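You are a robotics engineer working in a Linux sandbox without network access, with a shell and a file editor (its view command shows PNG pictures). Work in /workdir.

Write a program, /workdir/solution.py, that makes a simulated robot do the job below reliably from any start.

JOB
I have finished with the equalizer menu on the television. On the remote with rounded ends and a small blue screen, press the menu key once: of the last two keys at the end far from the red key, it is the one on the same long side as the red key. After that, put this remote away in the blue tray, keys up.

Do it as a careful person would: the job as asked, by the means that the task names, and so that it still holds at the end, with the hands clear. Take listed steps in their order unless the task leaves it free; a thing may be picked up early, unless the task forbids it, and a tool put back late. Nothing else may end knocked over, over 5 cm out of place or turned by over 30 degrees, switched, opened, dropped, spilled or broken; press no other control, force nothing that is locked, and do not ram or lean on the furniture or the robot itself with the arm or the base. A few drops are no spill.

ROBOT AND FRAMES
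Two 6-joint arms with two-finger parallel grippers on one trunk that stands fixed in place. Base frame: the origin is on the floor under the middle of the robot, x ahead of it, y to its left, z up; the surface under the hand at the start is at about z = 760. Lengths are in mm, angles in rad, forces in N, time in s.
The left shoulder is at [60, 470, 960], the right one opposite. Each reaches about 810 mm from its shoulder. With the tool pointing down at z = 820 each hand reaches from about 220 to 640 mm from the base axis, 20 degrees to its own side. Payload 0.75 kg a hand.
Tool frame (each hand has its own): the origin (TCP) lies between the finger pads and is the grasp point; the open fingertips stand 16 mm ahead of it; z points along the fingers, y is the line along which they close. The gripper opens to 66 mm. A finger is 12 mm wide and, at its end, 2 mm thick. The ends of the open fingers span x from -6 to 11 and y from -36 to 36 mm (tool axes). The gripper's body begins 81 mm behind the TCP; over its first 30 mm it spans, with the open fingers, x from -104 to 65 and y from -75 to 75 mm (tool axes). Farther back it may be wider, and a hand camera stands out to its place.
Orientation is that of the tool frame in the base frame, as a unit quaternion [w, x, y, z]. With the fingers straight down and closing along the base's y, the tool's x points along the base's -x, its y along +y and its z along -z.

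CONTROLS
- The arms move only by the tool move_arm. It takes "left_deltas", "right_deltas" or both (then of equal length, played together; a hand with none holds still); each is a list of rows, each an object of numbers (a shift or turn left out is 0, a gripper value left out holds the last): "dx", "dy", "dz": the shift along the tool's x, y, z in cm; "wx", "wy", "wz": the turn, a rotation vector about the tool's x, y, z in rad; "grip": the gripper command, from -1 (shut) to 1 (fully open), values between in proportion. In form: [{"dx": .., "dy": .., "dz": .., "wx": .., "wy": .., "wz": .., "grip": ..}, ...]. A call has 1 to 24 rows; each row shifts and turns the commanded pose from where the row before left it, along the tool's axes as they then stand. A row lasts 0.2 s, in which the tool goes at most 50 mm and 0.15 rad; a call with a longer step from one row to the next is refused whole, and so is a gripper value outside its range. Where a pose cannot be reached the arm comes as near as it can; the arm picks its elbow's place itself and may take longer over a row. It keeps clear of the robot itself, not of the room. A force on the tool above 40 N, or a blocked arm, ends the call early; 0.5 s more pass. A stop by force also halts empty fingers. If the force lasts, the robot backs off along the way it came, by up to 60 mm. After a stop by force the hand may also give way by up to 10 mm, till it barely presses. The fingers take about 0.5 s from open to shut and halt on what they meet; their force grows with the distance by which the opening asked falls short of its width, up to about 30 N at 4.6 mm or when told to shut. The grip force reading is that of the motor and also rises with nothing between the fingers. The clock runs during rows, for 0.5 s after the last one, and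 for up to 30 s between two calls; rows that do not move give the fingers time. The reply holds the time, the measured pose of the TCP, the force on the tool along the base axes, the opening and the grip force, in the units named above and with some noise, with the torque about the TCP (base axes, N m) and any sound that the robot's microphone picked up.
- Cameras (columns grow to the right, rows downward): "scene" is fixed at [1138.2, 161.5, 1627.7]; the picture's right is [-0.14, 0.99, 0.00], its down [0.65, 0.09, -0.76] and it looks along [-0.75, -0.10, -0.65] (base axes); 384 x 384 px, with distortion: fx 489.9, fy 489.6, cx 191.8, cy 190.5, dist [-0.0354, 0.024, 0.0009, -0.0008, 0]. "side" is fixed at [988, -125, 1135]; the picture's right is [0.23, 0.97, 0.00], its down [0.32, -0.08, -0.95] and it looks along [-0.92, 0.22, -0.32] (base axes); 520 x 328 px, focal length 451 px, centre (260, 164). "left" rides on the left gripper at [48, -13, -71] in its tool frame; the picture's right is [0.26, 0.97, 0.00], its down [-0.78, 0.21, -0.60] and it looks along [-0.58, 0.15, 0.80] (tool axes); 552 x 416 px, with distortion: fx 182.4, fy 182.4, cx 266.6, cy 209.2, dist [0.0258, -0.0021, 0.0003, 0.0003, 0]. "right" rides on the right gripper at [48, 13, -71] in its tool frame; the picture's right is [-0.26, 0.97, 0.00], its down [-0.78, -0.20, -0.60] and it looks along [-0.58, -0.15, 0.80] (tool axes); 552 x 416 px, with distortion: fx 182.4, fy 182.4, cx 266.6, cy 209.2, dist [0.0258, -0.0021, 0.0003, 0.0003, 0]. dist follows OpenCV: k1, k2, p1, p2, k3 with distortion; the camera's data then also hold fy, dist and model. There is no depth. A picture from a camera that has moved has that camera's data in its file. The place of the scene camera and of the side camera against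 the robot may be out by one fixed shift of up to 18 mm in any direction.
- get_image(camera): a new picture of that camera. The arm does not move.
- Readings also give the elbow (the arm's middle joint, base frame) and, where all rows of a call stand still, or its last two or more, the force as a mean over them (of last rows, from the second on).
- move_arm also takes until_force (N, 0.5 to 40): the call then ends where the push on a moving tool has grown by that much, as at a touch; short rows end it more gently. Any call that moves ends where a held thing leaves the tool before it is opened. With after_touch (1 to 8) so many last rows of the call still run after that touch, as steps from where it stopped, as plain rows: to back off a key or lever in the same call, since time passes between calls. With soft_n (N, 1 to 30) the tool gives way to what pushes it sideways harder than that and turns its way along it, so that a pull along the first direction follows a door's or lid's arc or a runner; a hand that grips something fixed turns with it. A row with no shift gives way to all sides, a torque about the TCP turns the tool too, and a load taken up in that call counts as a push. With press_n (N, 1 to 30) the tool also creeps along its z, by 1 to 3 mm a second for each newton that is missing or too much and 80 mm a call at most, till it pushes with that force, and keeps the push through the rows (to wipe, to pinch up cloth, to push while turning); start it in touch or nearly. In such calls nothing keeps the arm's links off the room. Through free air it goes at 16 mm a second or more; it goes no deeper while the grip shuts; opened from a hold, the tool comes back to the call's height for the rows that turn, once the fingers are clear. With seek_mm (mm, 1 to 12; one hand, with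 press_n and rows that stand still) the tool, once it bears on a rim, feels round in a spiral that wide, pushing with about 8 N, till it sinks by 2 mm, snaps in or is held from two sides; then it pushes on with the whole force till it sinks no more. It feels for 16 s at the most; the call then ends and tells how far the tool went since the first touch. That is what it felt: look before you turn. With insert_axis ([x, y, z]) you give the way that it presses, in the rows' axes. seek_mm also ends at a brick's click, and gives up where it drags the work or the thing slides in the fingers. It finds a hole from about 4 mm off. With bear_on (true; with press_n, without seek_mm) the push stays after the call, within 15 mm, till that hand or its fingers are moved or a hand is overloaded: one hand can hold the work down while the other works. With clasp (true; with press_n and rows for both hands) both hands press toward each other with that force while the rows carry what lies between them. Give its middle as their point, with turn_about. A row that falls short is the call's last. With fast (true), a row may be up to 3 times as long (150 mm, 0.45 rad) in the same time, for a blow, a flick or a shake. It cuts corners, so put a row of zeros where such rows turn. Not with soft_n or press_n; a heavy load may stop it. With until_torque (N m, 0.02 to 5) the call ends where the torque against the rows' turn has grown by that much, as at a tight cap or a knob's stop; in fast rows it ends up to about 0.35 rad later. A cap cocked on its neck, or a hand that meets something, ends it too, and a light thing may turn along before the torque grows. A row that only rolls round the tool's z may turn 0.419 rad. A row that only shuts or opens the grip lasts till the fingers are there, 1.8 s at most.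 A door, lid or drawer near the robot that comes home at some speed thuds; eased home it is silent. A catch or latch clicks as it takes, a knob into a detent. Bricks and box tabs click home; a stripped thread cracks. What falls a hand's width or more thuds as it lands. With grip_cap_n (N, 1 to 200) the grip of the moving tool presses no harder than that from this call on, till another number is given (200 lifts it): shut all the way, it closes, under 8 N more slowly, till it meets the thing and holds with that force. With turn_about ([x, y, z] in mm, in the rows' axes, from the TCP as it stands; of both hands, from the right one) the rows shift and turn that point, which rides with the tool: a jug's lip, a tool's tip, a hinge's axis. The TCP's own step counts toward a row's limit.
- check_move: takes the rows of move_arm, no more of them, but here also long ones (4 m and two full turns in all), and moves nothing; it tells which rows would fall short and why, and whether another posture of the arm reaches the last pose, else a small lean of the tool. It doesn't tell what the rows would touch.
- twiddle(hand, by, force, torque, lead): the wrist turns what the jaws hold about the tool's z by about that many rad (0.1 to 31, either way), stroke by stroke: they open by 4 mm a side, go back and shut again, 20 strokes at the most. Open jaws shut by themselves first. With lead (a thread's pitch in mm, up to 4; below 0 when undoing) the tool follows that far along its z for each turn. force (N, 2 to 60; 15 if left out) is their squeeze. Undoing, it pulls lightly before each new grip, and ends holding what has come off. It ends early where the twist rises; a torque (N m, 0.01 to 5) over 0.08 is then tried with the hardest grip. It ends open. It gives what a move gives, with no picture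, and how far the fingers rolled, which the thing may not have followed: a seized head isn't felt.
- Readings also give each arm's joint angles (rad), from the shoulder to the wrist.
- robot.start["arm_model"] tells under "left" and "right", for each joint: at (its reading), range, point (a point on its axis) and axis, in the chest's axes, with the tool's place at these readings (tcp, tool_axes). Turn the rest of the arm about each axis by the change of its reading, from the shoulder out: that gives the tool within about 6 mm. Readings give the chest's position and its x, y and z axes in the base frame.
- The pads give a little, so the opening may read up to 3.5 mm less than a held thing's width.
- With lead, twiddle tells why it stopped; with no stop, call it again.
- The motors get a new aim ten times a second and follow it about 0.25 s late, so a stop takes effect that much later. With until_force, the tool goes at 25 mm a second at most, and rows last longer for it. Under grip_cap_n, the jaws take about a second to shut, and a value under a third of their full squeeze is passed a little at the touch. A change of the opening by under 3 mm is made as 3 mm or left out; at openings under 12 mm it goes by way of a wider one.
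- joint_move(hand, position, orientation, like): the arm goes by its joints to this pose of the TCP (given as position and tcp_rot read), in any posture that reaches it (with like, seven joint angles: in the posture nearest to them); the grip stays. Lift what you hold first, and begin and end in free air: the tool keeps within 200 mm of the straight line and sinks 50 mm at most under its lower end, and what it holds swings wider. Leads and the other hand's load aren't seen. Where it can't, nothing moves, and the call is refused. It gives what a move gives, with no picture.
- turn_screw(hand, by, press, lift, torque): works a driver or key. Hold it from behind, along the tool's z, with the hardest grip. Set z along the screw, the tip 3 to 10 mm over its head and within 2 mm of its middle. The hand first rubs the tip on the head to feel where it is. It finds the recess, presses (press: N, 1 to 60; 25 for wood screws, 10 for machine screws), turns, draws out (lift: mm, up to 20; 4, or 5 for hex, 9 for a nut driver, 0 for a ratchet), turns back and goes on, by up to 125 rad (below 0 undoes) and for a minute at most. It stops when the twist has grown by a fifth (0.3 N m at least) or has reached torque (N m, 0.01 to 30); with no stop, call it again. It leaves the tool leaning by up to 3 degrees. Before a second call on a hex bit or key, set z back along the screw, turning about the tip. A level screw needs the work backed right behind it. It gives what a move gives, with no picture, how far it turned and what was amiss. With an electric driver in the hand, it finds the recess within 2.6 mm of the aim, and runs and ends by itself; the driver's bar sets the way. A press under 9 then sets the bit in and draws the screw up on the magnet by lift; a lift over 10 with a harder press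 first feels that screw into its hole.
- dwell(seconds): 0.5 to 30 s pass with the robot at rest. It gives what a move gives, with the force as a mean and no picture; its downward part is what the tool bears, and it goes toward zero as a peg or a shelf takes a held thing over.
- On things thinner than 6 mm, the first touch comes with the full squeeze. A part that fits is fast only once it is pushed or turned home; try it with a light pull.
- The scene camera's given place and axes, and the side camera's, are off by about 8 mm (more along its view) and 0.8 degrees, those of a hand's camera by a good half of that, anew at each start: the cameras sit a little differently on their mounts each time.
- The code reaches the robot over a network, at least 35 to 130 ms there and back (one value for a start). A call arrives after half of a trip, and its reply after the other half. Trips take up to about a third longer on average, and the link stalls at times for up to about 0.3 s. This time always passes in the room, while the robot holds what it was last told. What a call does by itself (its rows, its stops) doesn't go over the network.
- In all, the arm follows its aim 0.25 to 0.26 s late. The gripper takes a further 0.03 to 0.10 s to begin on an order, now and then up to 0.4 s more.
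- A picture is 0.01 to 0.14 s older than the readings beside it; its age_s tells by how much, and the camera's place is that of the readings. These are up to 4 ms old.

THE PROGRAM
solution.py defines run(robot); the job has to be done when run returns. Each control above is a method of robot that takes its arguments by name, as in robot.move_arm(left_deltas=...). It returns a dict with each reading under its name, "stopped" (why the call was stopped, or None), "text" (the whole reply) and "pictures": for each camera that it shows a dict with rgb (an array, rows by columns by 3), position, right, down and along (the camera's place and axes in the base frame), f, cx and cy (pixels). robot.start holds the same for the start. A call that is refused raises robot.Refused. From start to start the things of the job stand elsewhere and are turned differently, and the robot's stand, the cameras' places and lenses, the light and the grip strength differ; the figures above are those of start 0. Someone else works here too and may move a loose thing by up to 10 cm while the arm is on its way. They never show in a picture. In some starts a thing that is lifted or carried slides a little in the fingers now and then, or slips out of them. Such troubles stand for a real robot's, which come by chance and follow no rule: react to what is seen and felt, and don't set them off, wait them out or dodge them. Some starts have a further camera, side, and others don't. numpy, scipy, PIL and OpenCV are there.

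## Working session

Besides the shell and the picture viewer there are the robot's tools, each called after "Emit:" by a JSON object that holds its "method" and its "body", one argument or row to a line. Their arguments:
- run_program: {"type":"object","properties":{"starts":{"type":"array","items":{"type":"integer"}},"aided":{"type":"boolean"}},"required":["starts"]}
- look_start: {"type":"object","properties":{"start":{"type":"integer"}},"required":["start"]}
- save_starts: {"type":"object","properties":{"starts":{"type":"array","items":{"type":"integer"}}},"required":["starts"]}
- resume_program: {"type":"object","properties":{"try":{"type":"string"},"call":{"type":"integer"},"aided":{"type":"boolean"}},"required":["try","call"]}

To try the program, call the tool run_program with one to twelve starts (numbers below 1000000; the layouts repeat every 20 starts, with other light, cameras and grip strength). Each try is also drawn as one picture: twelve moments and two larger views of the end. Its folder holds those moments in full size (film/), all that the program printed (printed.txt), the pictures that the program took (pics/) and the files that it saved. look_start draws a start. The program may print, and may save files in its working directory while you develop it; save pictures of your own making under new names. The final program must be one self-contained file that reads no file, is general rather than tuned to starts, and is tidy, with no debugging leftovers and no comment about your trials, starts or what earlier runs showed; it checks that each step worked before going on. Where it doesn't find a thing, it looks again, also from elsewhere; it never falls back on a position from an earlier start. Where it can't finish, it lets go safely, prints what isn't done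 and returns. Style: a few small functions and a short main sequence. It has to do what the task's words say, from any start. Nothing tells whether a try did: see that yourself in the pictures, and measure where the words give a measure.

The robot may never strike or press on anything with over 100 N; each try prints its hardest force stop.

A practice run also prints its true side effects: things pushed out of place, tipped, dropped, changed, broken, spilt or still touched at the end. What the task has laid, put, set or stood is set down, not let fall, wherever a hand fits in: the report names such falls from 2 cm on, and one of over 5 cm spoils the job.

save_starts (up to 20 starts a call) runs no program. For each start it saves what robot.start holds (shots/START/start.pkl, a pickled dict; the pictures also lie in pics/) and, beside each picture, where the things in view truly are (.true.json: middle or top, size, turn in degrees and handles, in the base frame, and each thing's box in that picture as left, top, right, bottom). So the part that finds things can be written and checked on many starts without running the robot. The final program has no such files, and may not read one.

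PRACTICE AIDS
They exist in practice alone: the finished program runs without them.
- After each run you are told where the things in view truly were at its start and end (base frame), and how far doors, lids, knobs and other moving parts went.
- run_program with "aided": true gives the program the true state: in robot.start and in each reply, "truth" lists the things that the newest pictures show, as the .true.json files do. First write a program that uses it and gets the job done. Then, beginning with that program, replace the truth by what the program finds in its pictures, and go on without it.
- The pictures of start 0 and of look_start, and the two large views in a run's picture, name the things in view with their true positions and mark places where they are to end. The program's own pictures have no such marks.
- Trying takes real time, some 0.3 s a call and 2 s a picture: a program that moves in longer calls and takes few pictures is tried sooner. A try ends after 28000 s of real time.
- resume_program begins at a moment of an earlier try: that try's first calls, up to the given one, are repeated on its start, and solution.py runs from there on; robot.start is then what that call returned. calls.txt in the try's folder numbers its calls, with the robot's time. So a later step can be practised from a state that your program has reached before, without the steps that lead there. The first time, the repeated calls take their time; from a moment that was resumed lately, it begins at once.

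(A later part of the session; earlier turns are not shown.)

View /workdir/dev/ov_scene.png

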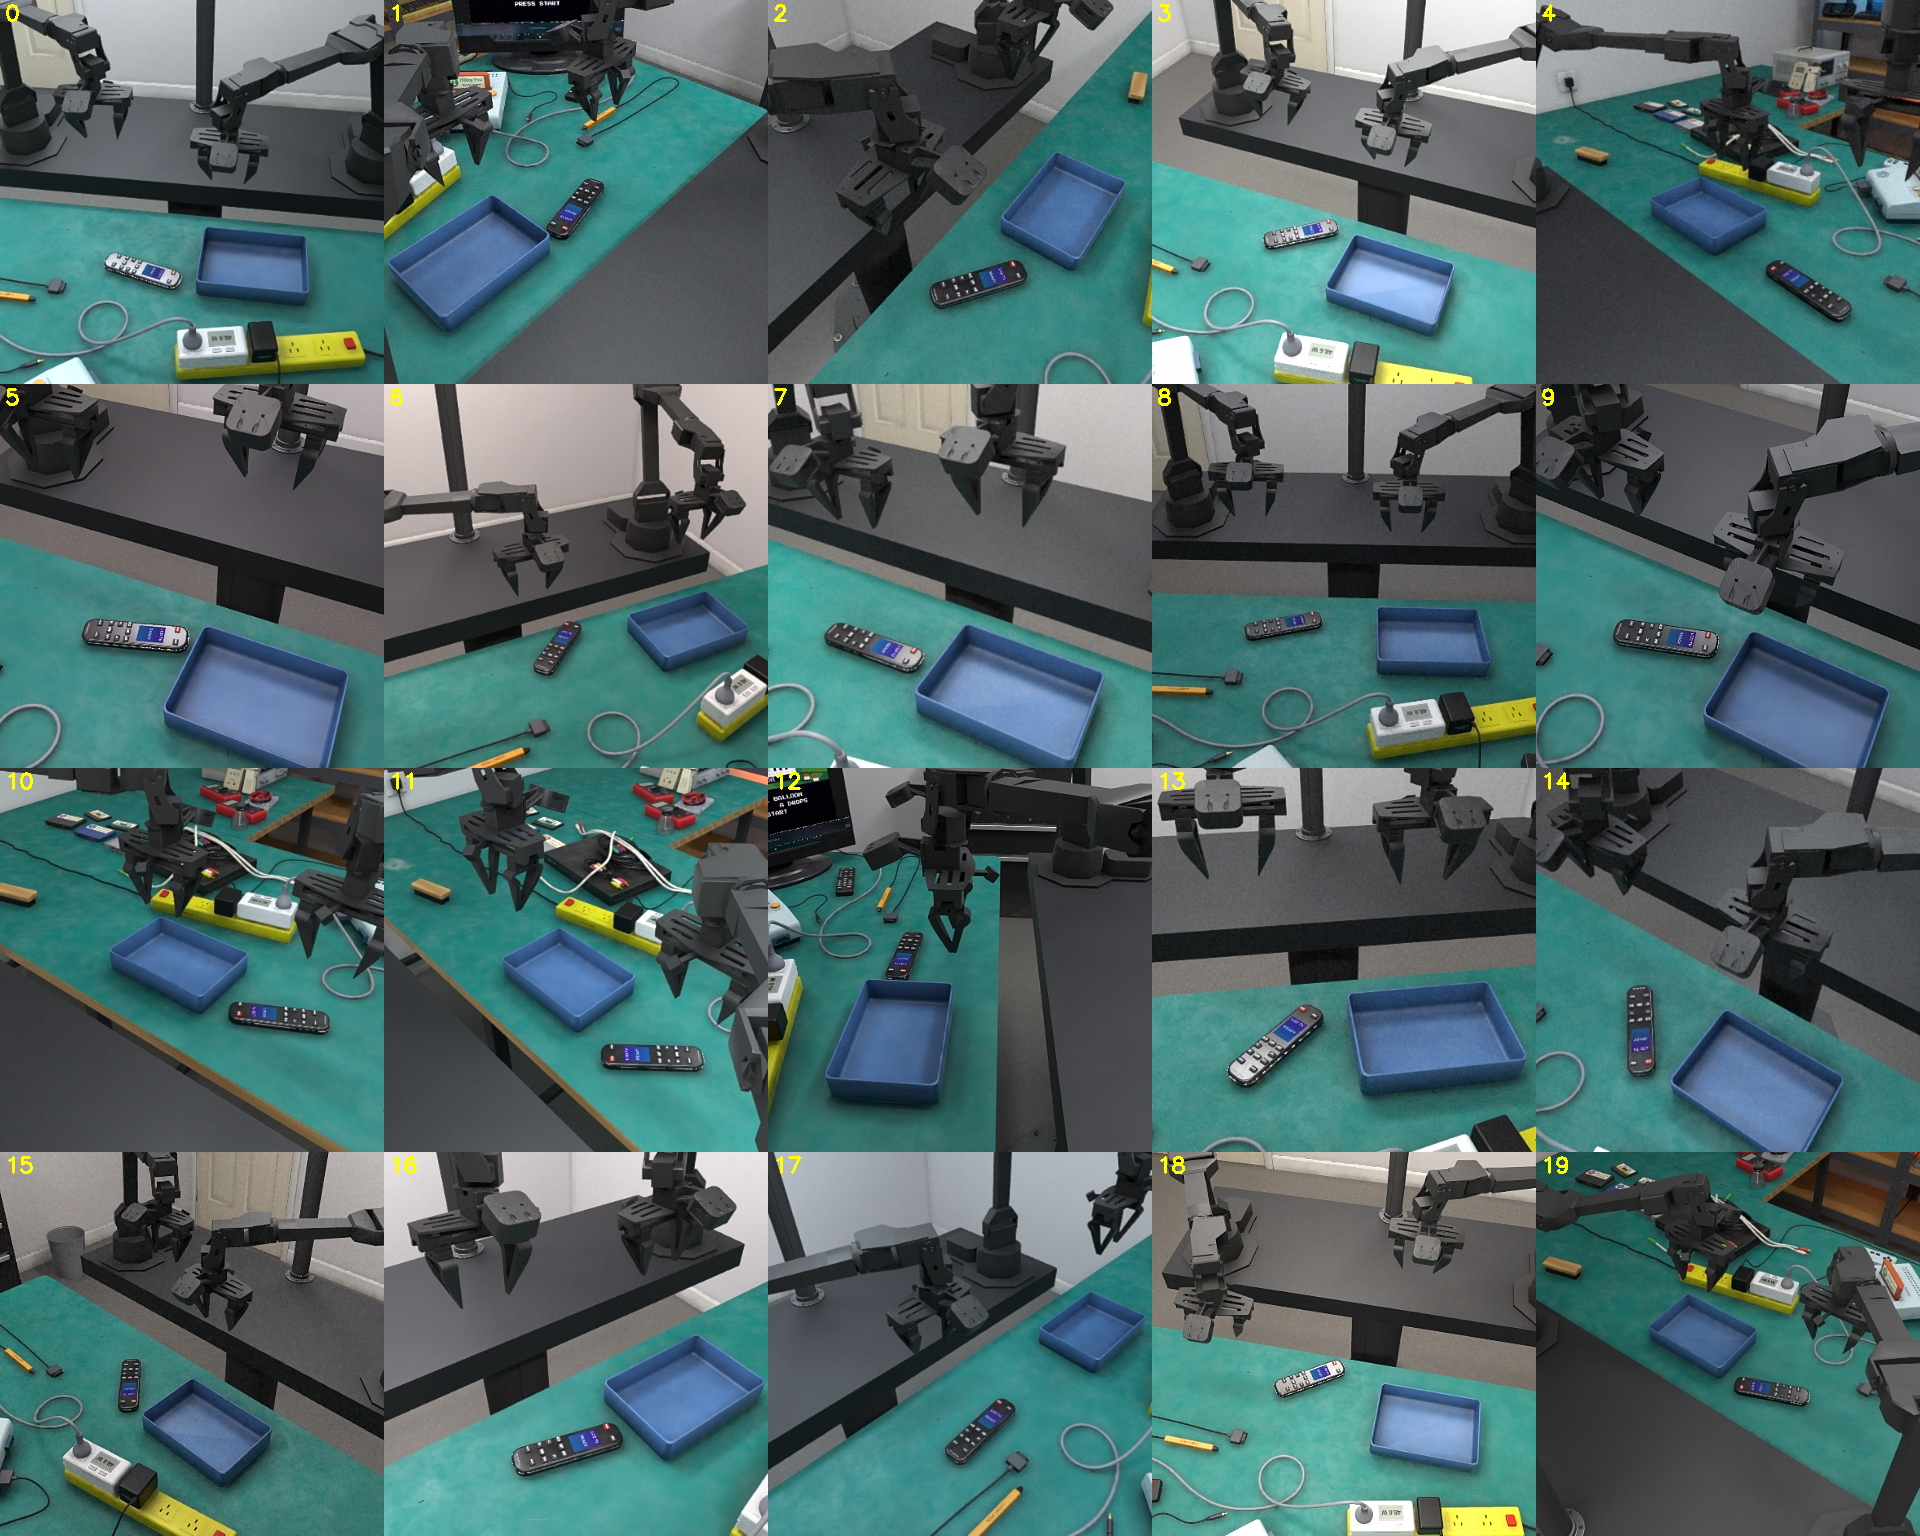

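View /workdir/dev/ov_right.png

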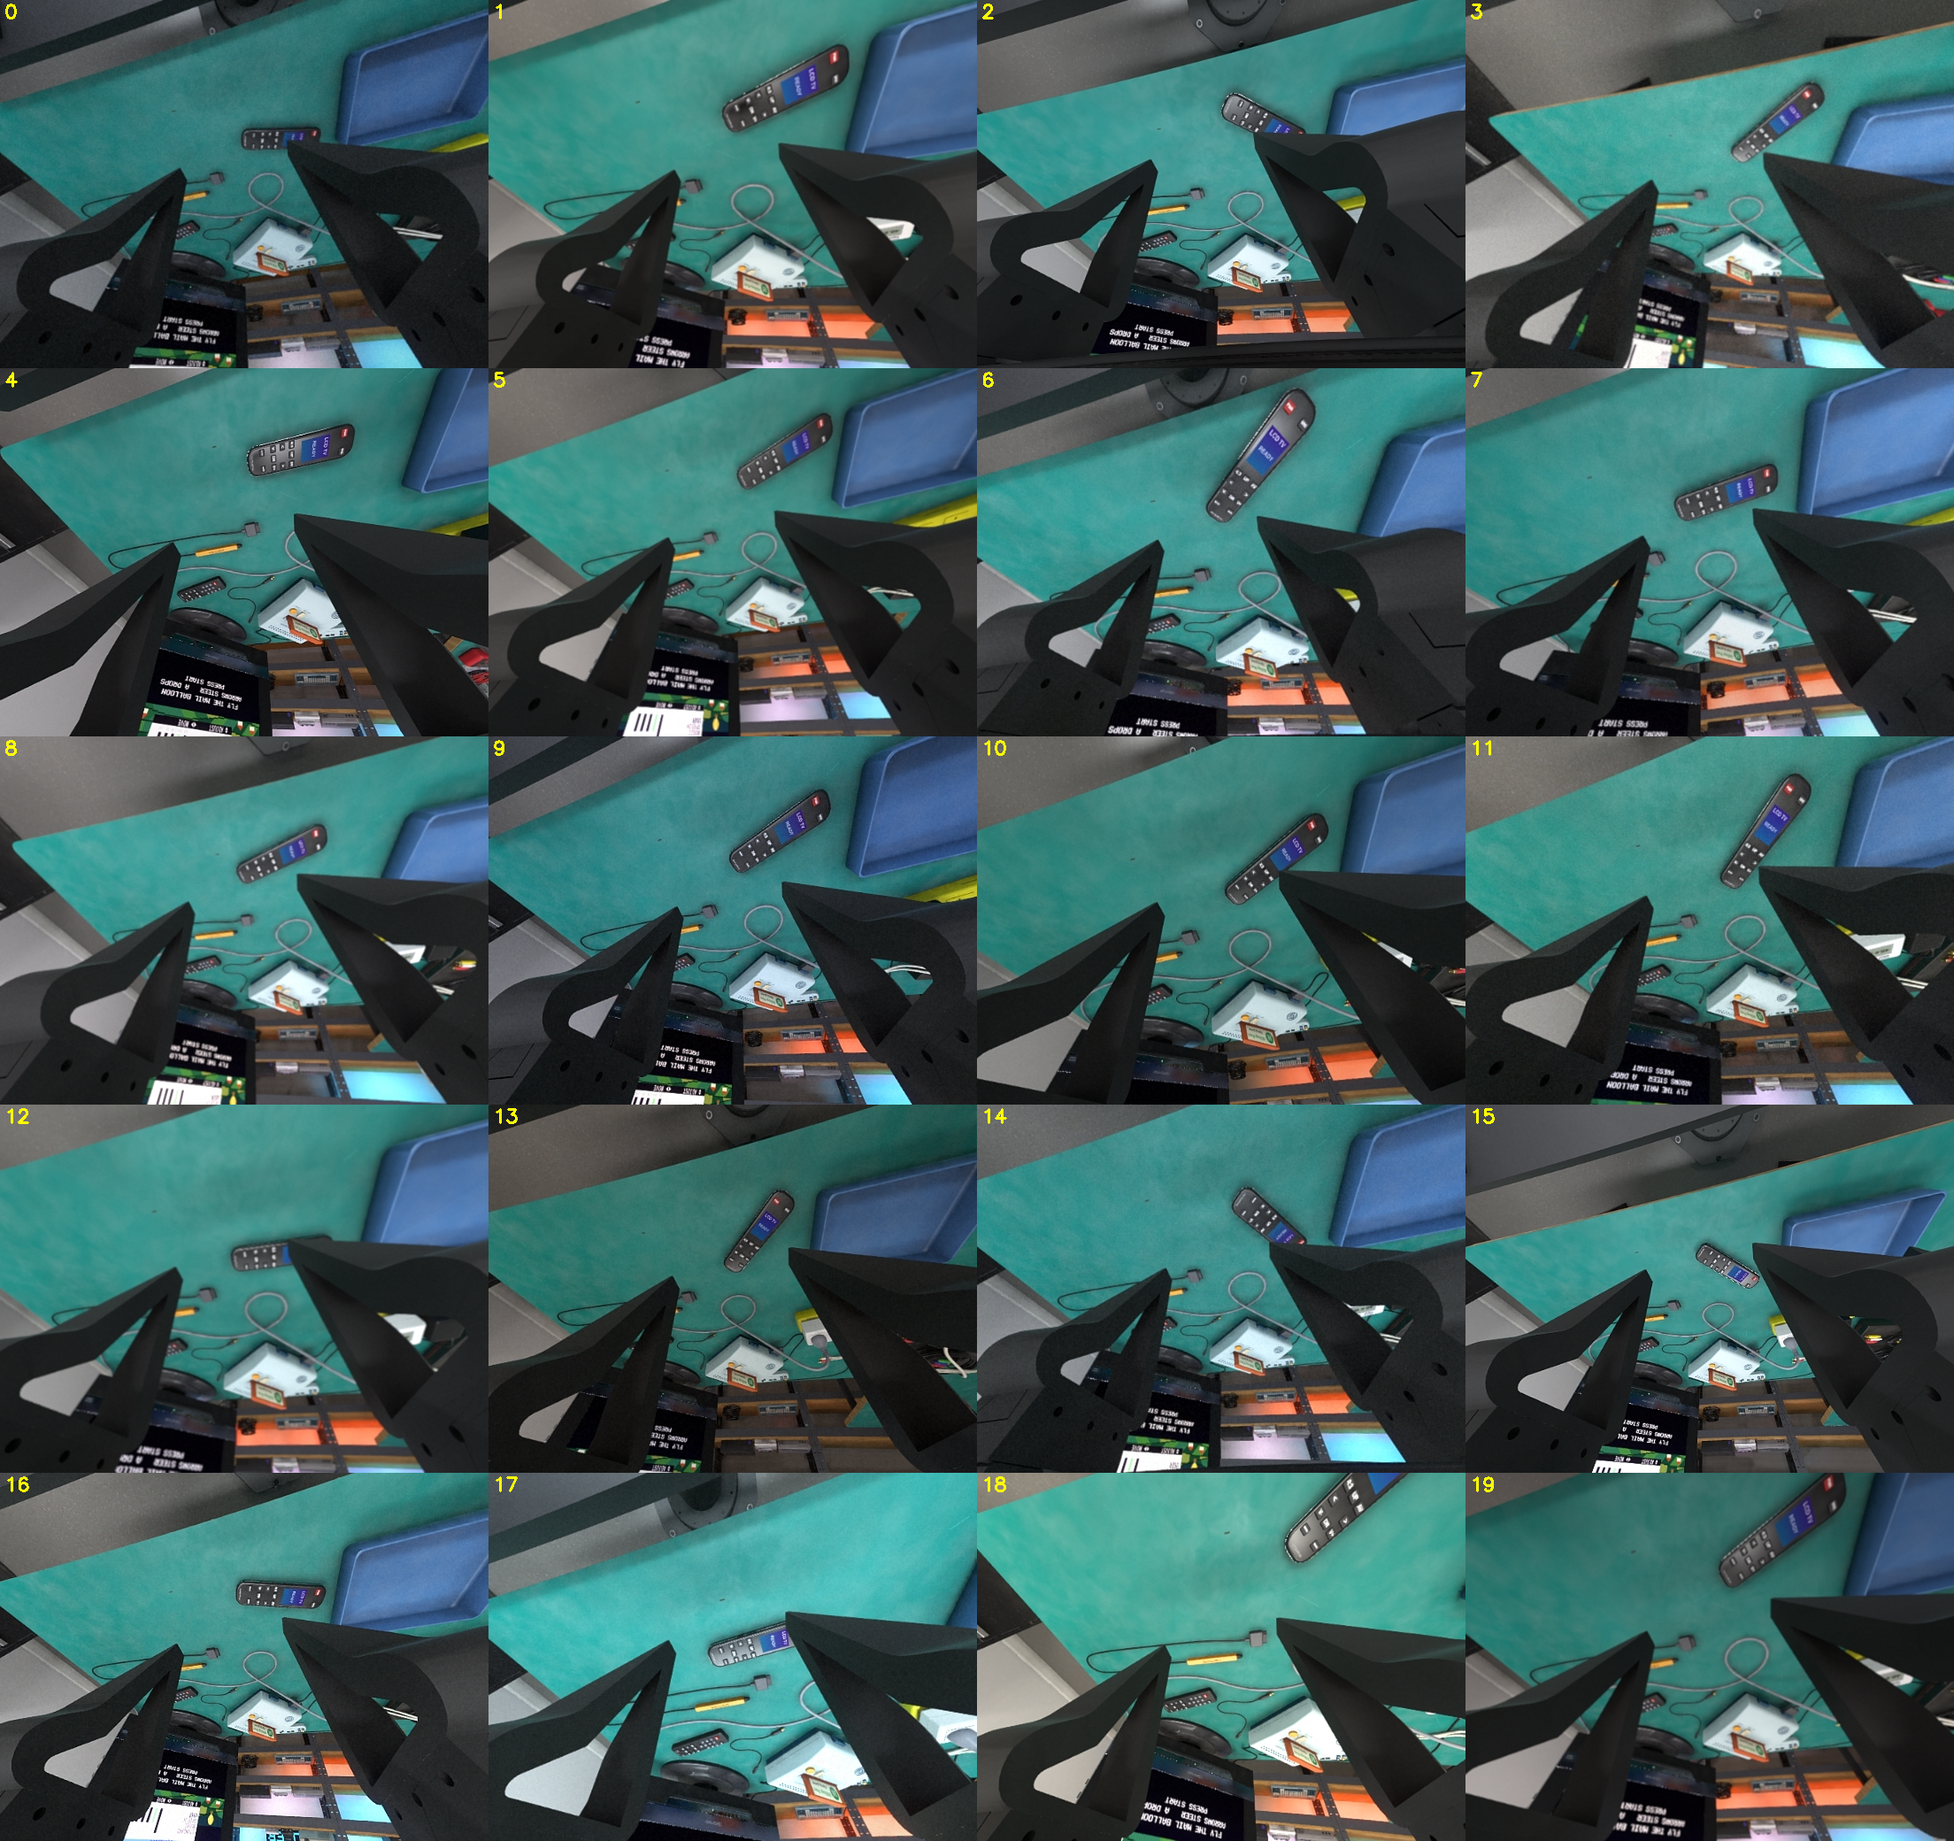

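View /workdir/dev/ov_left.png

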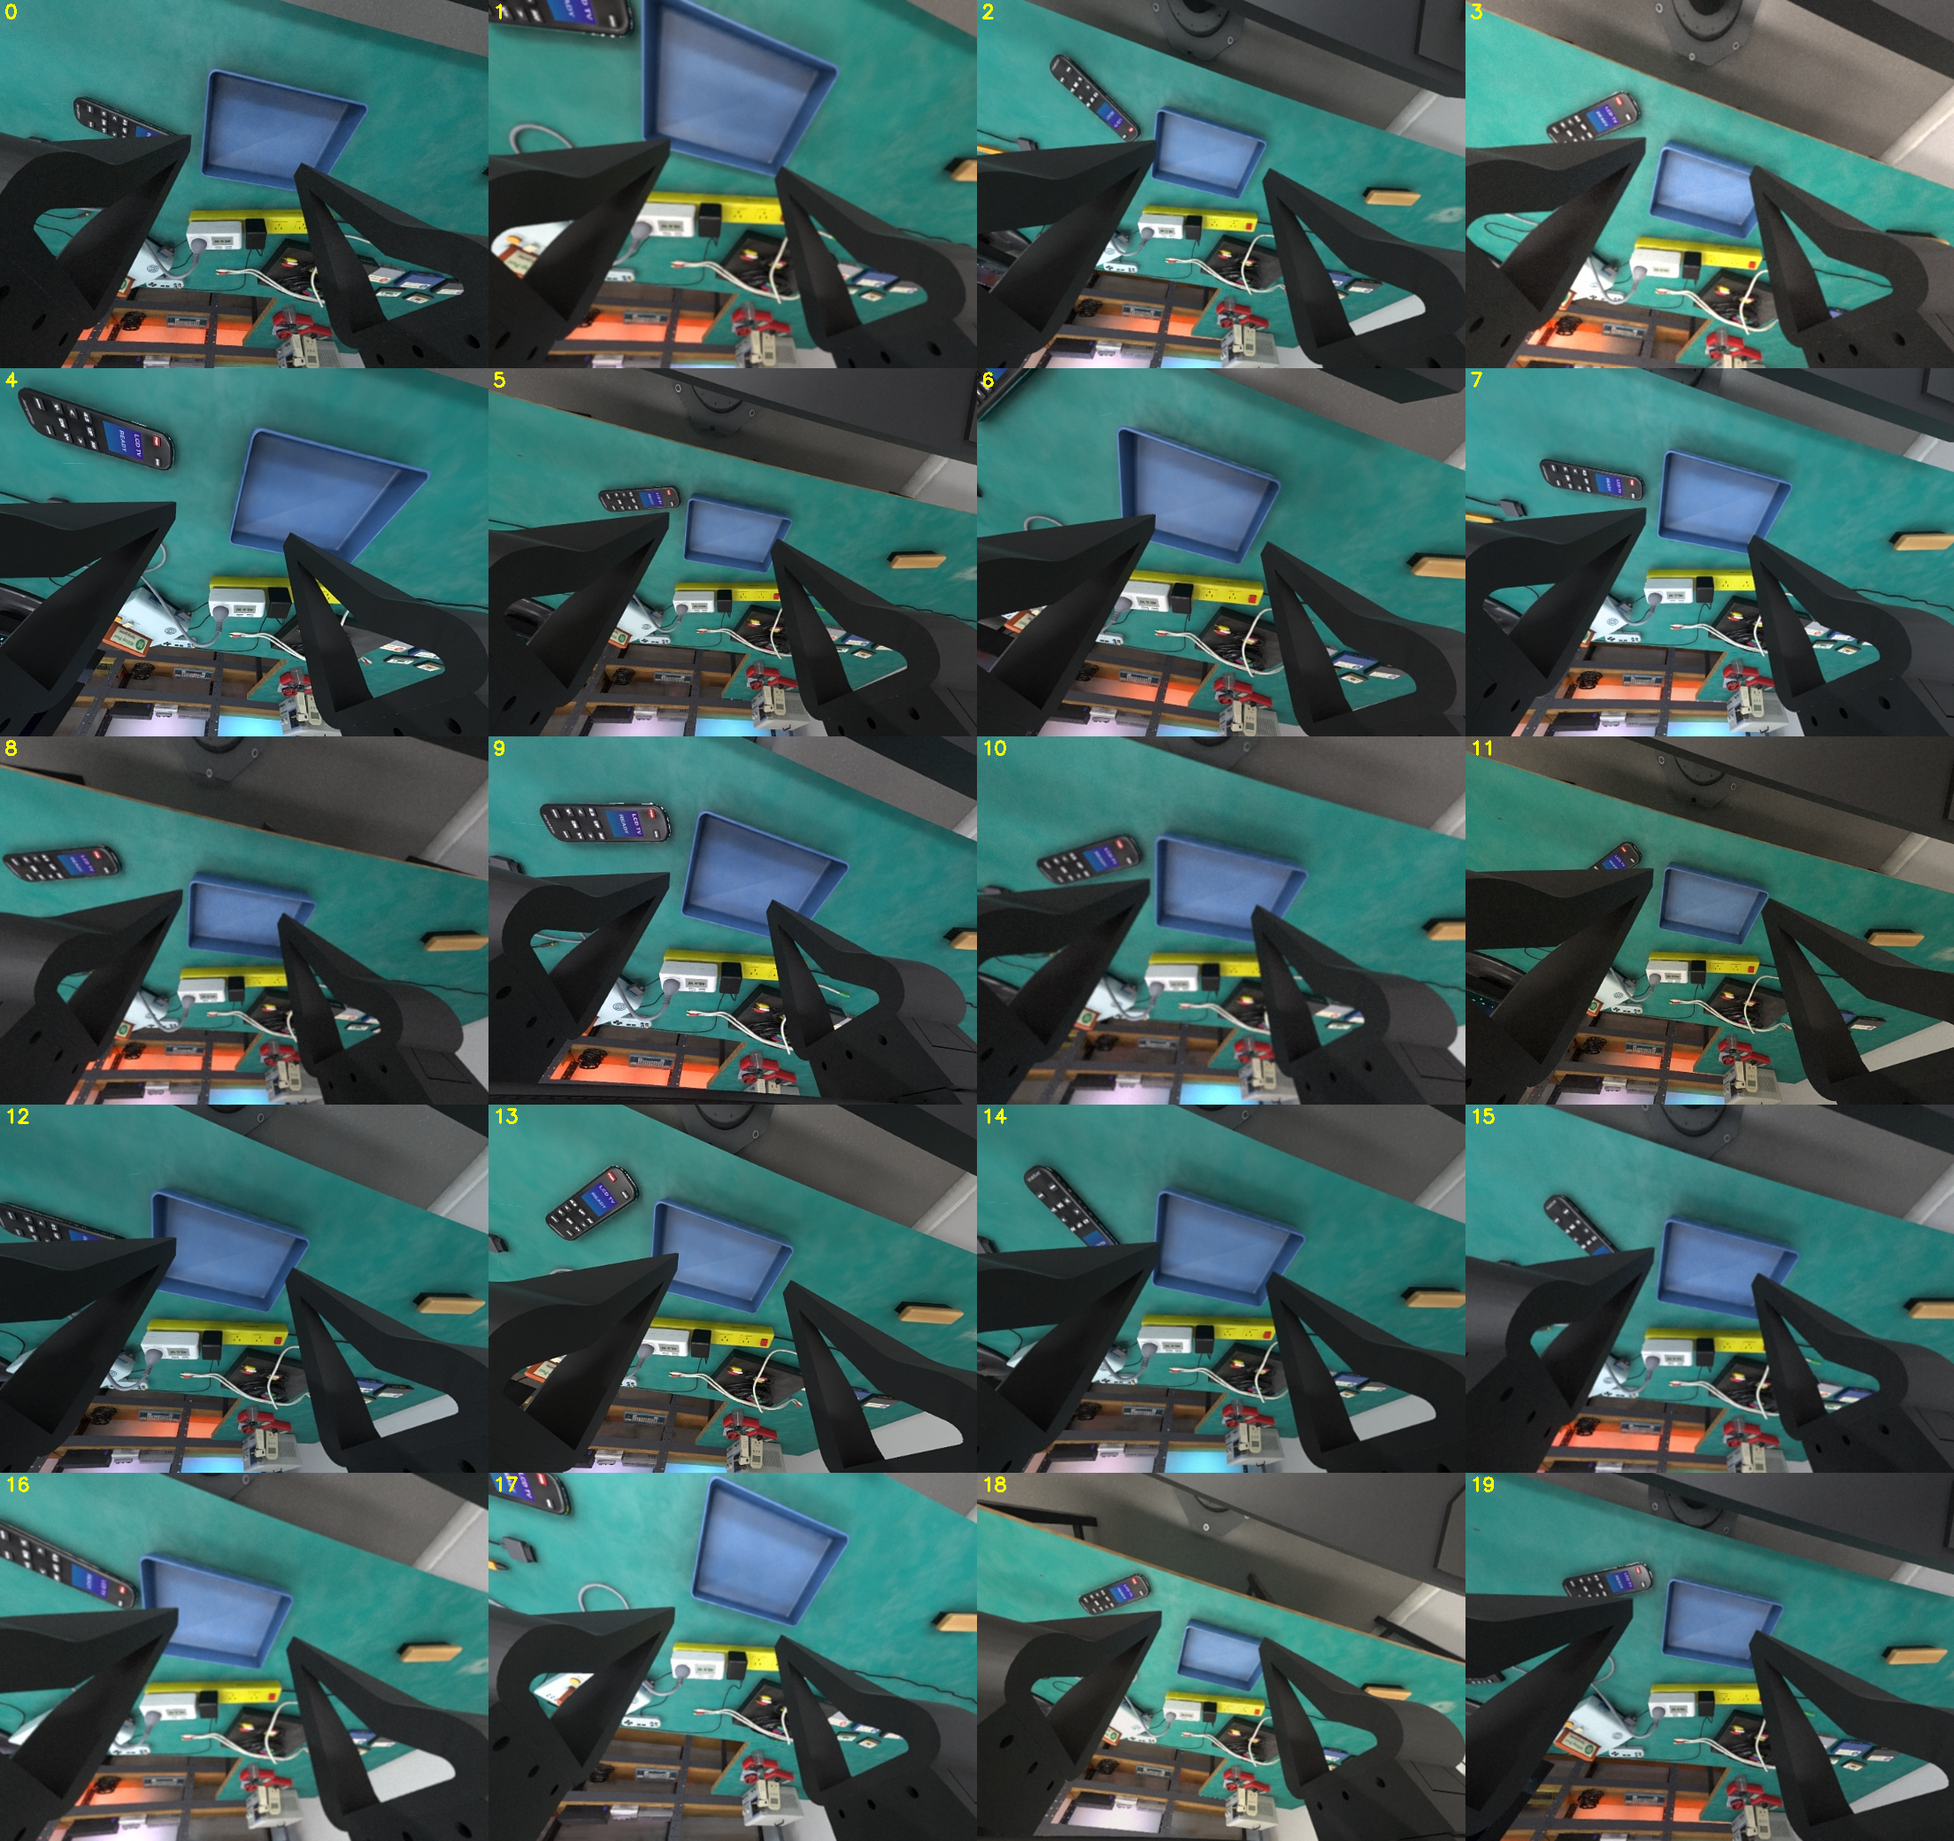

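```bash
cd /workdir && cat > dev/stats.py <<'E'
import pickle, json, numpy as np, cv2, glob
from scipy.spatial.transform import Rotation as Rot
np.set_printoptions(precision=2,suppress=True,linewidth=200)
keys={}
for i in range(20):
    th={}
    for f in glob.glob(f'shots/{i}/pics/*.true.json'):
        for t in json.load(open(f))['things']: th[t['name']]=t
    s=pickle.load(open(f'shots/{i}/start.pkl','rb'))
    out=[]
    for h in ['left','right']:
        q=s[h+'_tcp_rot'];R=Rot.from_quat(q[1:]+q[:1]).as_matrix();p=s['pictures'][h]
        out+= [R.T@(p['position']-s[h+'_position']),R.T@p['along'],p['f'],p['cx'],p['cy']]
    r=th['universal remote'];c=np.array(r['centre']);a=np.radians(r['yaw'])
    tr=np.array(th['blue parts tray']['top'])
    d=lambda p,y:round(np.hypot(p[0]-60,p[1]-y))
    m=th['universal remote menu key']['centre']
    print(i,*out,'side' in s['pictures'],'| R rem',d(c,-470),'key',d(m,-470),'tray',d(tr,-470),' L rem',d(c,470),'key',d(m,470),'tray',d(tr,470))
    Rm=np.array([[np.cos(a),np.sin(a)],[-np.sin(a),np.cos(a)]])
    for n,t in th.items():
        if 'key' in n: keys.setdefault(n,[]).append(Rm@(np.array(t['centre'])-c)[:2])
for n,v in keys.items(): print(n,len(v),np.mean(v,0),np.std(v,0))
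E
python3 dev/stats.py
python3 - <<'E'
import cv2,pickle
ims=[]
for i,(x,y) in [(6,(240,10)),(4,(250,20)),(18,(330,0)),(17,(220,90))]:
    im=pickle.load(open(f'/workdir/shots/{i}/start.pkl','rb'))['pictures']['right']['rgb'][y:y+170,x:x+170,::-1]
    ims.append(cv2.resize(im,None,fx=4,fy=4,interpolation=cv2.INTER_CUBIC))
import numpy as np
cv2.imwrite('/workdir/dev/z.png',np.vstack([np.hstack(ims[:2]),np.hstack(ims[2:])]))
E
```

```text
0 [ 47.44 -12.78 -71.25] [-0.58  0.15  0.8 ] 182.4 266.6 209.2 [ 49.19  13.59 -71.24] [-0.57 -0.15  0.8 ] 182.4 266.6 209.2 True | R rem 539 key 477 tray 724  L rem 645 key 682 tray 432
1 [ 47.84 -11.93 -70.92] [-0.58  0.15  0.8 ] 182.4 266.6 209.2 [ 49.1   12.58 -71.34] [-0.58 -0.15  0.8 ] 182.4 266.6 209.2 True | R rem 500 key 449 tray 724  L rem 595 key 653 tray 432
2 [ 47.92 -12.13 -71.32] [-0.58  0.15  0.8 ] 182.4 266.6 209.2 [ 49.6   12.03 -71.  ] [-0.58 -0.15  0.8 ] 182.4 266.6 209.2 True | R rem 519 key 455 tray 748  L rem 624 key 640 tray 470
3 [ 47.44 -13.28 -71.26] [-0.58  0.15  0.8 ] 182.4 266.6 209.2 [ 47.94  13.73 -71.13] [-0.57 -0.15  0.8 ] 182.4 266.6 209.2 True | R rem 532 key 512 tray 774  L rem 647 key 712 tray 510
4 [ 48.5  -12.84 -71.27] [-0.58  0.15  0.8 ] 182.4 266.6 209.2 [ 47.57  11.97 -70.99] [-0.58 -0.15  0.8 ] 182.4 266.6 209.2 True | R rem 442 key 385 tray 724  L rem 670 key 722 tray 432
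5 [ 47.33 -12.75 -71.18] [-0.58  0.15  0.8 ] 182.4 266.6 209.2 [ 48.97  13.23 -71.52] [-0.58 -0.15  0.8 ] 182.4 266.6 209.2 True | R rem 492 key 450 tray 705  L rem 658 key 717 tray 502
6 [ 47.7  -13.65 -71.24] [-0.58  0.15  0.8 ] 182.4 266.6 209.2 [ 47.63  14.2  -71.32] [-0.58 -0.15  0.8 ] 182.4 266.6 209.2 True | R rem 599 key 561 tray 908  L rem 451 key 516 tray 332
7 [ 48.5  -12.19 -70.84] [-0.58  0.15  0.8 ] 182.4 266.6 209.2 [ 47.54  11.98 -70.94] [-0.58 -0.15  0.8 ] 182.4 266.6 209.2 True | R rem 556 key 499 tray 770  L rem 589 key 639 tray 400
8 [ 47.6  -12.24 -70.87] [-0.58  0.15  0.8 ] 182.4 266.6 209.2 [ 49.22  12.87 -71.39] [-0.58 -0.15  0.8 ] 182.4 266.6 209.2 True | R rem 482 key 448 tray 774  L rem 728 key 787 tray 510
9 [ 47.84 -11.93 -71.02] [-0.58  0.15  0.8 ] 182.4 266.6 209.2 [ 48.95  12.18 -71.54] [-0.58 -0.15  0.8 ] 182.4 266.6 209.2 True | R rem 499 key 454 tray 724  L rem 618 key 679 tray 432
10 [ 48.27 -12.8  -71.  ] [-0.58  0.15  0.8 ] 182.4 266.6 209.2 [ 47.1   12.22 -71.12] [-0.58 -0.15  0.8 ] 182.4 266.6 209.2 True | R rem 513 key 484 tray 705  L rem 684 key 747 tray 502
11 [ 47.53 -12.44 -71.37] [-0.58  0.15  0.8 ] 182.4 266.6 209.2 [ 49.1   12.77 -71.58] [-0.58 -0.15  0.8 ] 182.4 266.6 209.2 True | R rem 486 key 476 tray 705  L rem 686 key 751 tray 502
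12 [ 48.64 -12.39 -71.04] [-0.58  0.15  0.8 ] 182.4 266.6 209.2 [ 47.35  11.92 -71.22] [-0.58 -0.15  0.8 ] 182.4 266.6 209.2 True | R rem 529 key 477 tray 705  L rem 725 key 770 tray 502
13 [ 47.87 -13.82 -71.23] [-0.58  0.15  0.8 ] 182.4 266.6 209.2 [ 47.94  13.92 -71.23] [-0.58 -0.15  0.8 ] 182.4 266.6 209.2 True | R rem 502 key 491 tray 705  L rem 669 key 735 tray 502
14 [ 48.54 -12.28 -71.04] [-0.58  0.15  0.8 ] 182.4 266.6 209.2 [ 47.87  11.56 -70.99] [-0.58 -0.15  0.8 ] 182.4 266.6 209.2 True | R rem 533 key 470 tray 705  L rem 696 key 693 tray 502
15 [ 47.94 -13.33 -71.13] [-0.58  0.15  0.8 ] 182.4 266.6 209.2 [ 47.84  13.49 -70.86] [-0.58 -0.15  0.8 ] 182.4 266.6 209.2 True | R rem 553 key 490 tray 748  L rem 654 key 657 tray 470
16 [ 47.54 -13.24 -71.19] [-0.58  0.15  0.8 ] 182.4 266.6 209.2 [ 48.51  14.07 -71.1 ] [-0.58 -0.15  0.8 ] 182.4 266.6 209.2 True | R rem 504 key 442 tray 705  L rem 668 key 704 tray 502
17 [ 47.81 -12.01 -71.07] [-0.58  0.15  0.8 ] 182.4 266.6 209.2 [ 49.1   11.95 -71.41] [-0.58 -0.15  0.8 ] 182.4 266.6 209.2 True | R rem 623 key 564 tray 1002  L rem 527 key 574 tray 320
18 [ 47.5  -11.88 -71.24] [-0.58  0.15  0.8 ] 182.4 266.6 209.2 [ 49.06  12.01 -71.57] [-0.58 -0.15  0.8 ] 182.4 266.6 209.2 True | R rem 484 key 463 tray 774  L rem 678 key 744 tray 510
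19 [ 47.23 -12.94 -71.28] [-0.58  0.15  0.8 ] 182.4 266.6 209.2 [ 49.27  13.43 -71.22] [-0.58 -0.15  0.8 ] 182.4 266.6 209.2 True | R rem 454 key 414 tray 680  L rem 647 key 710 tray 467
universal remote menu key 20 [-13.04 -64.01] [0.45 0.23]
universal remote power key 20 [-13.11  71.98] [0.52 0.3 ]
universal remote source key 20 [12.95 72.03] [0.51 0.29]
universal remote aspect key 20 [-15.04 -12.08] [0.24 0.3 ]
universal remote up key 20 [ -0.03 -12.12] [0.4  0.17]
universal remote quieter key 20 [-14.98 -44.03] [0.37 0.28]
universal remote left key 20 [-15.07 -28.09] [0.29 0.23]
universal remote mute key 20 [ 12.95 -64.07] [0.37 0.28]
universal remote down key 20 [  0.01 -44.08] [0.31 0.27]
universal remote av key 20 [ 14.96 -11.99] [0.23 0.26]
universal remote louder key 20 [ 14.95 -43.98] [0.37 0.29]
universal remote right key 20 [ 14.96 -28.06] [0.3  0.32]
```

View /workdir/dev/z.png

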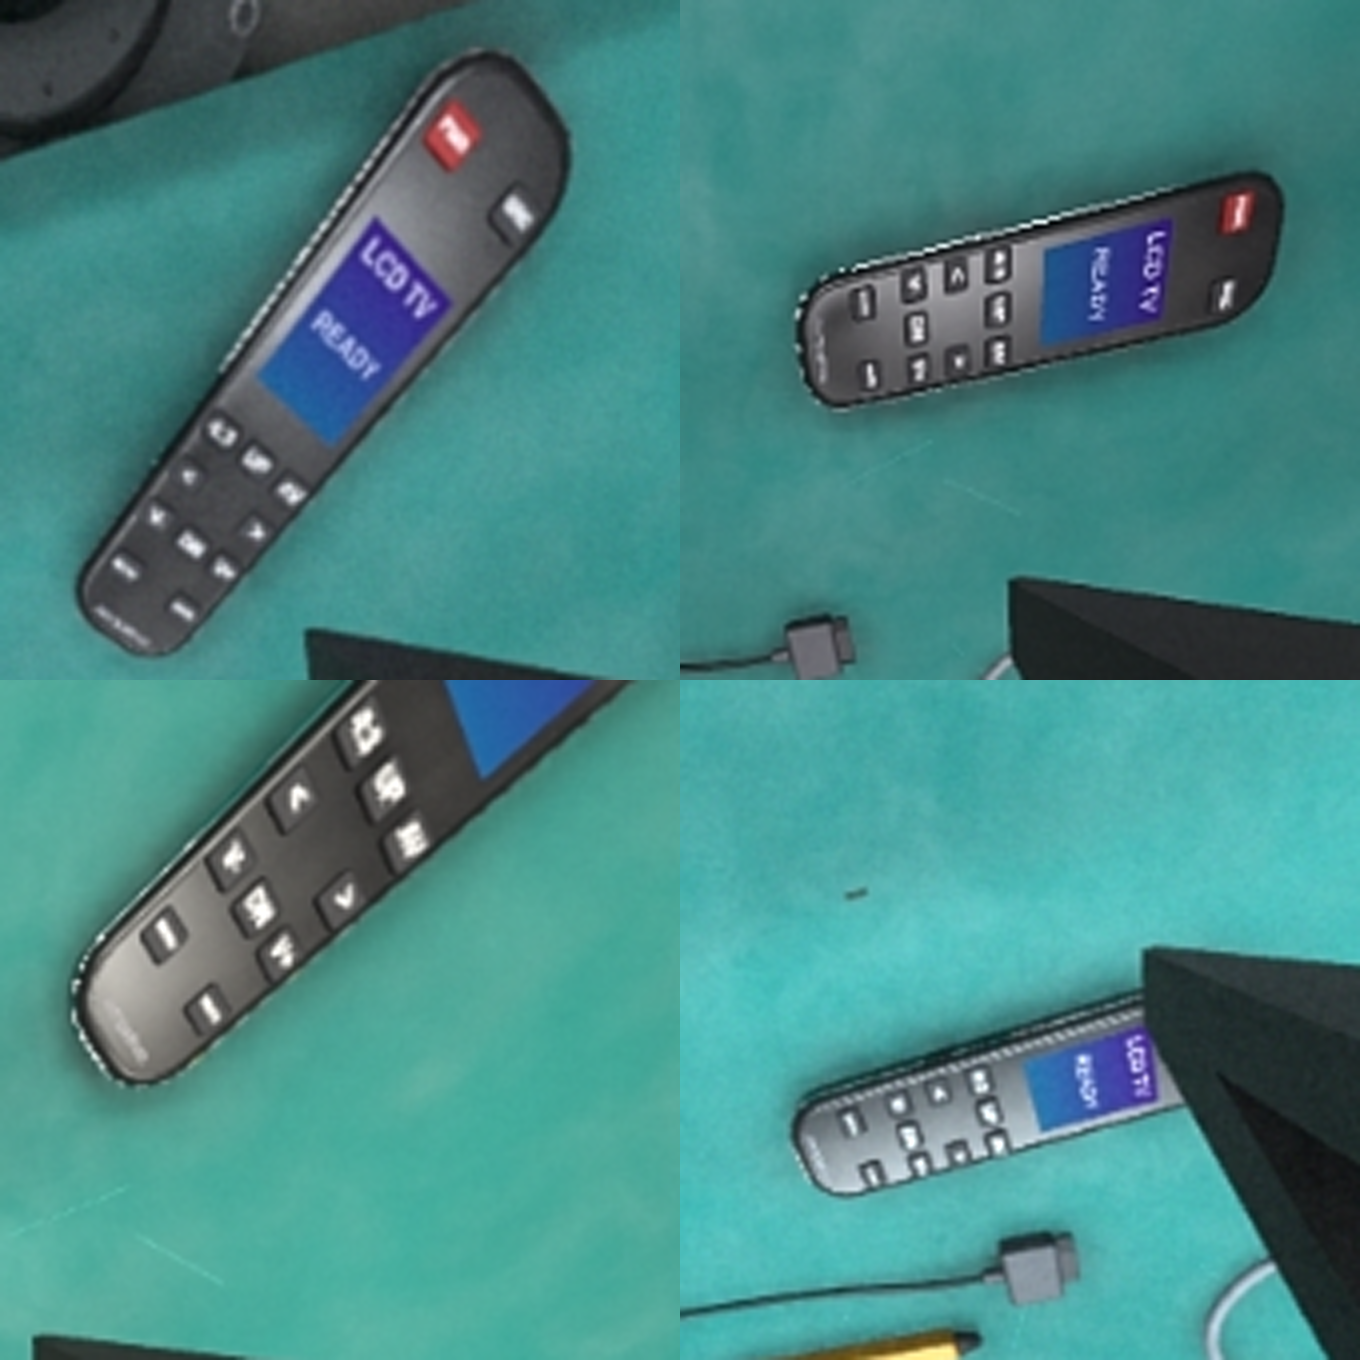

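```bash
cd /workdir && cat > dev/lib0.py <<'E'
import pickle, time
import numpy as np
from scipy.spatial.transform import Rotation as Rot
np.set_printoptions(precision=1, suppress=True, linewidth=200)
LOG=[]
def pose(r,h):
    q=r[h+'_tcp_rot']
    return np.array(r[h+'_position'],float), Rot.from_quat([q[1],q[2],q[3],q[0]]).as_matrix()
def down(yaw):
    # tool x points along yaw
    x=np.array([np.cos(yaw),np.sin(yaw),0]); z=np.array([0,0,-1.])
    return np.column_stack([x,np.cross(z,x),z])
def truth(r,name):
    for t in (r['truth']['things'] if isinstance(r['truth'],dict) else r['truth']):
        if t['name']==name: return t
class Arm:
    def __init__(s,robot,h):
        s.robot=robot;s.h=h;s.last=robot.start;s.p,s.R=pose(robot.start,h)
    def rows(s,p,R,step=30,turn=0.12,n=None):
        rv=Rot.from_matrix(s.R.T@R).as_rotvec()
        n=n or int(max(1,np.ceil(np.linalg.norm(p-s.p)/step),np.ceil(np.linalg.norm(rv)/turn)))
        d=(p-s.p)/n;out=[]
        for i in range(n):
            l=s.R.T@d/10
            out.append(dict(dx=l[0],dy=l[1],dz=l[2],wx=rv[0]/n,wy=rv[1]/n,wz=rv[2]/n))
            s.R=s.R@Rot.from_rotvec(rv/n).as_matrix()
        s.p=np.array(p,float)
        return [{k:float(v) for k,v in r.items()} for r in out]
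    def send(s,rows,tag='',**kw):
        for i in range(0,len(rows),24):
            r=s.robot.move_arm(**{s.h+'_deltas':rows[i:i+24]},**kw)
            s.note(r,tag)
        return r
    def note(s,r,tag):
        s.last=r;h=s.h
        p,R=pose(r,h)
        LOG.append(dict(tag=tag,hand=h,cmd=(s.p.copy(),s.R.copy()),r=r))
        print(tag,'t',r['t'],'cmd',s.p,'err',p-s.p,'rot',np.degrees(Rot.from_matrix(R@s.R.T).as_rotvec()),'F',r[h+'_contact_force'],'open',r[h+'_opening'],r[h+'_grip_force'],'stop',r['stopped'],list(r.get('pictures',{})))
    def go(s,p,R=None,tag='',grip=None,**kw):
        rk={k:kw.pop(k) for k in ('step','turn','n') if k in kw}
        rows=s.rows(np.array(p,float),s.R.copy() if R is None else R,**rk)
        if grip is not None: rows[0]['grip']=grip
        return s.send(rows,tag,**kw)
    def look(s,tag='',cam=None):
        r=s.robot.get_image(camera=cam or s.h)
        LOG.append(dict(tag=tag,hand=s.h,cmd=(s.p.copy(),s.R.copy()),r=r))
        return r
def run(robot):
    LOG.append(dict(tag='start',r=robot.start))
    try: main(robot)
    finally: pickle.dump(LOG,open('log.pkl','wb'))
E
cat > dev/exp1.py <<'E'
def main(robot):
    print([a for a in dir(robot) if not a.startswith('_')])
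    s=robot.start
    rem=truth(s,'universal remote');c=np.array(rem['centre']);yaw=np.radians(rem['yaw'])
    key=np.array(truth(s,'universal remote menu key')['centre'])
    a=Arm(robot,'right')
    R=down(yaw+np.pi)
    r=a.go([c[0]+20,c[1],900],R,'above')
    print(r['text']); print(list(r))
    r=a.look('img');print(r['text']); print(list(r))
    r=robot.dwell(seconds=1.0);a.note(r,'dwell');print(r['text'])
    a.send([{'grip':0.0}],'half')
    a.send([{'grip':-1.0}],'shut')
    print(robot.check_move(right_deltas=[dict(dx=0,dy=30,dz=5)])['text'])
    a.go([key[0],key[1],860],R,'k860')
    a.go([key[0],key[1],830],R,'k830')
    a.go([key[0],key[1],820],R,'k820')
    for d in [(2,0,0),(2,0,0),(2,0,0),(-2,0,0),(-2,0,0),(-2,0,0),(0,2,0),(0,2,0),(0,2,0),(0,-2,0),(0,-2,0),(0,-2,0),(0,0,2),(0,0,2),(0,0,2),(0,0,-2),(0,0,-2),(0,0,-2)]:
        a.go(a.p+d,R,'small')
    a.go([key[0],key[1],900],R,'up')
E
cat dev/lib0.py dev/exp1.py > solution.py
```

```text
(no output)
```

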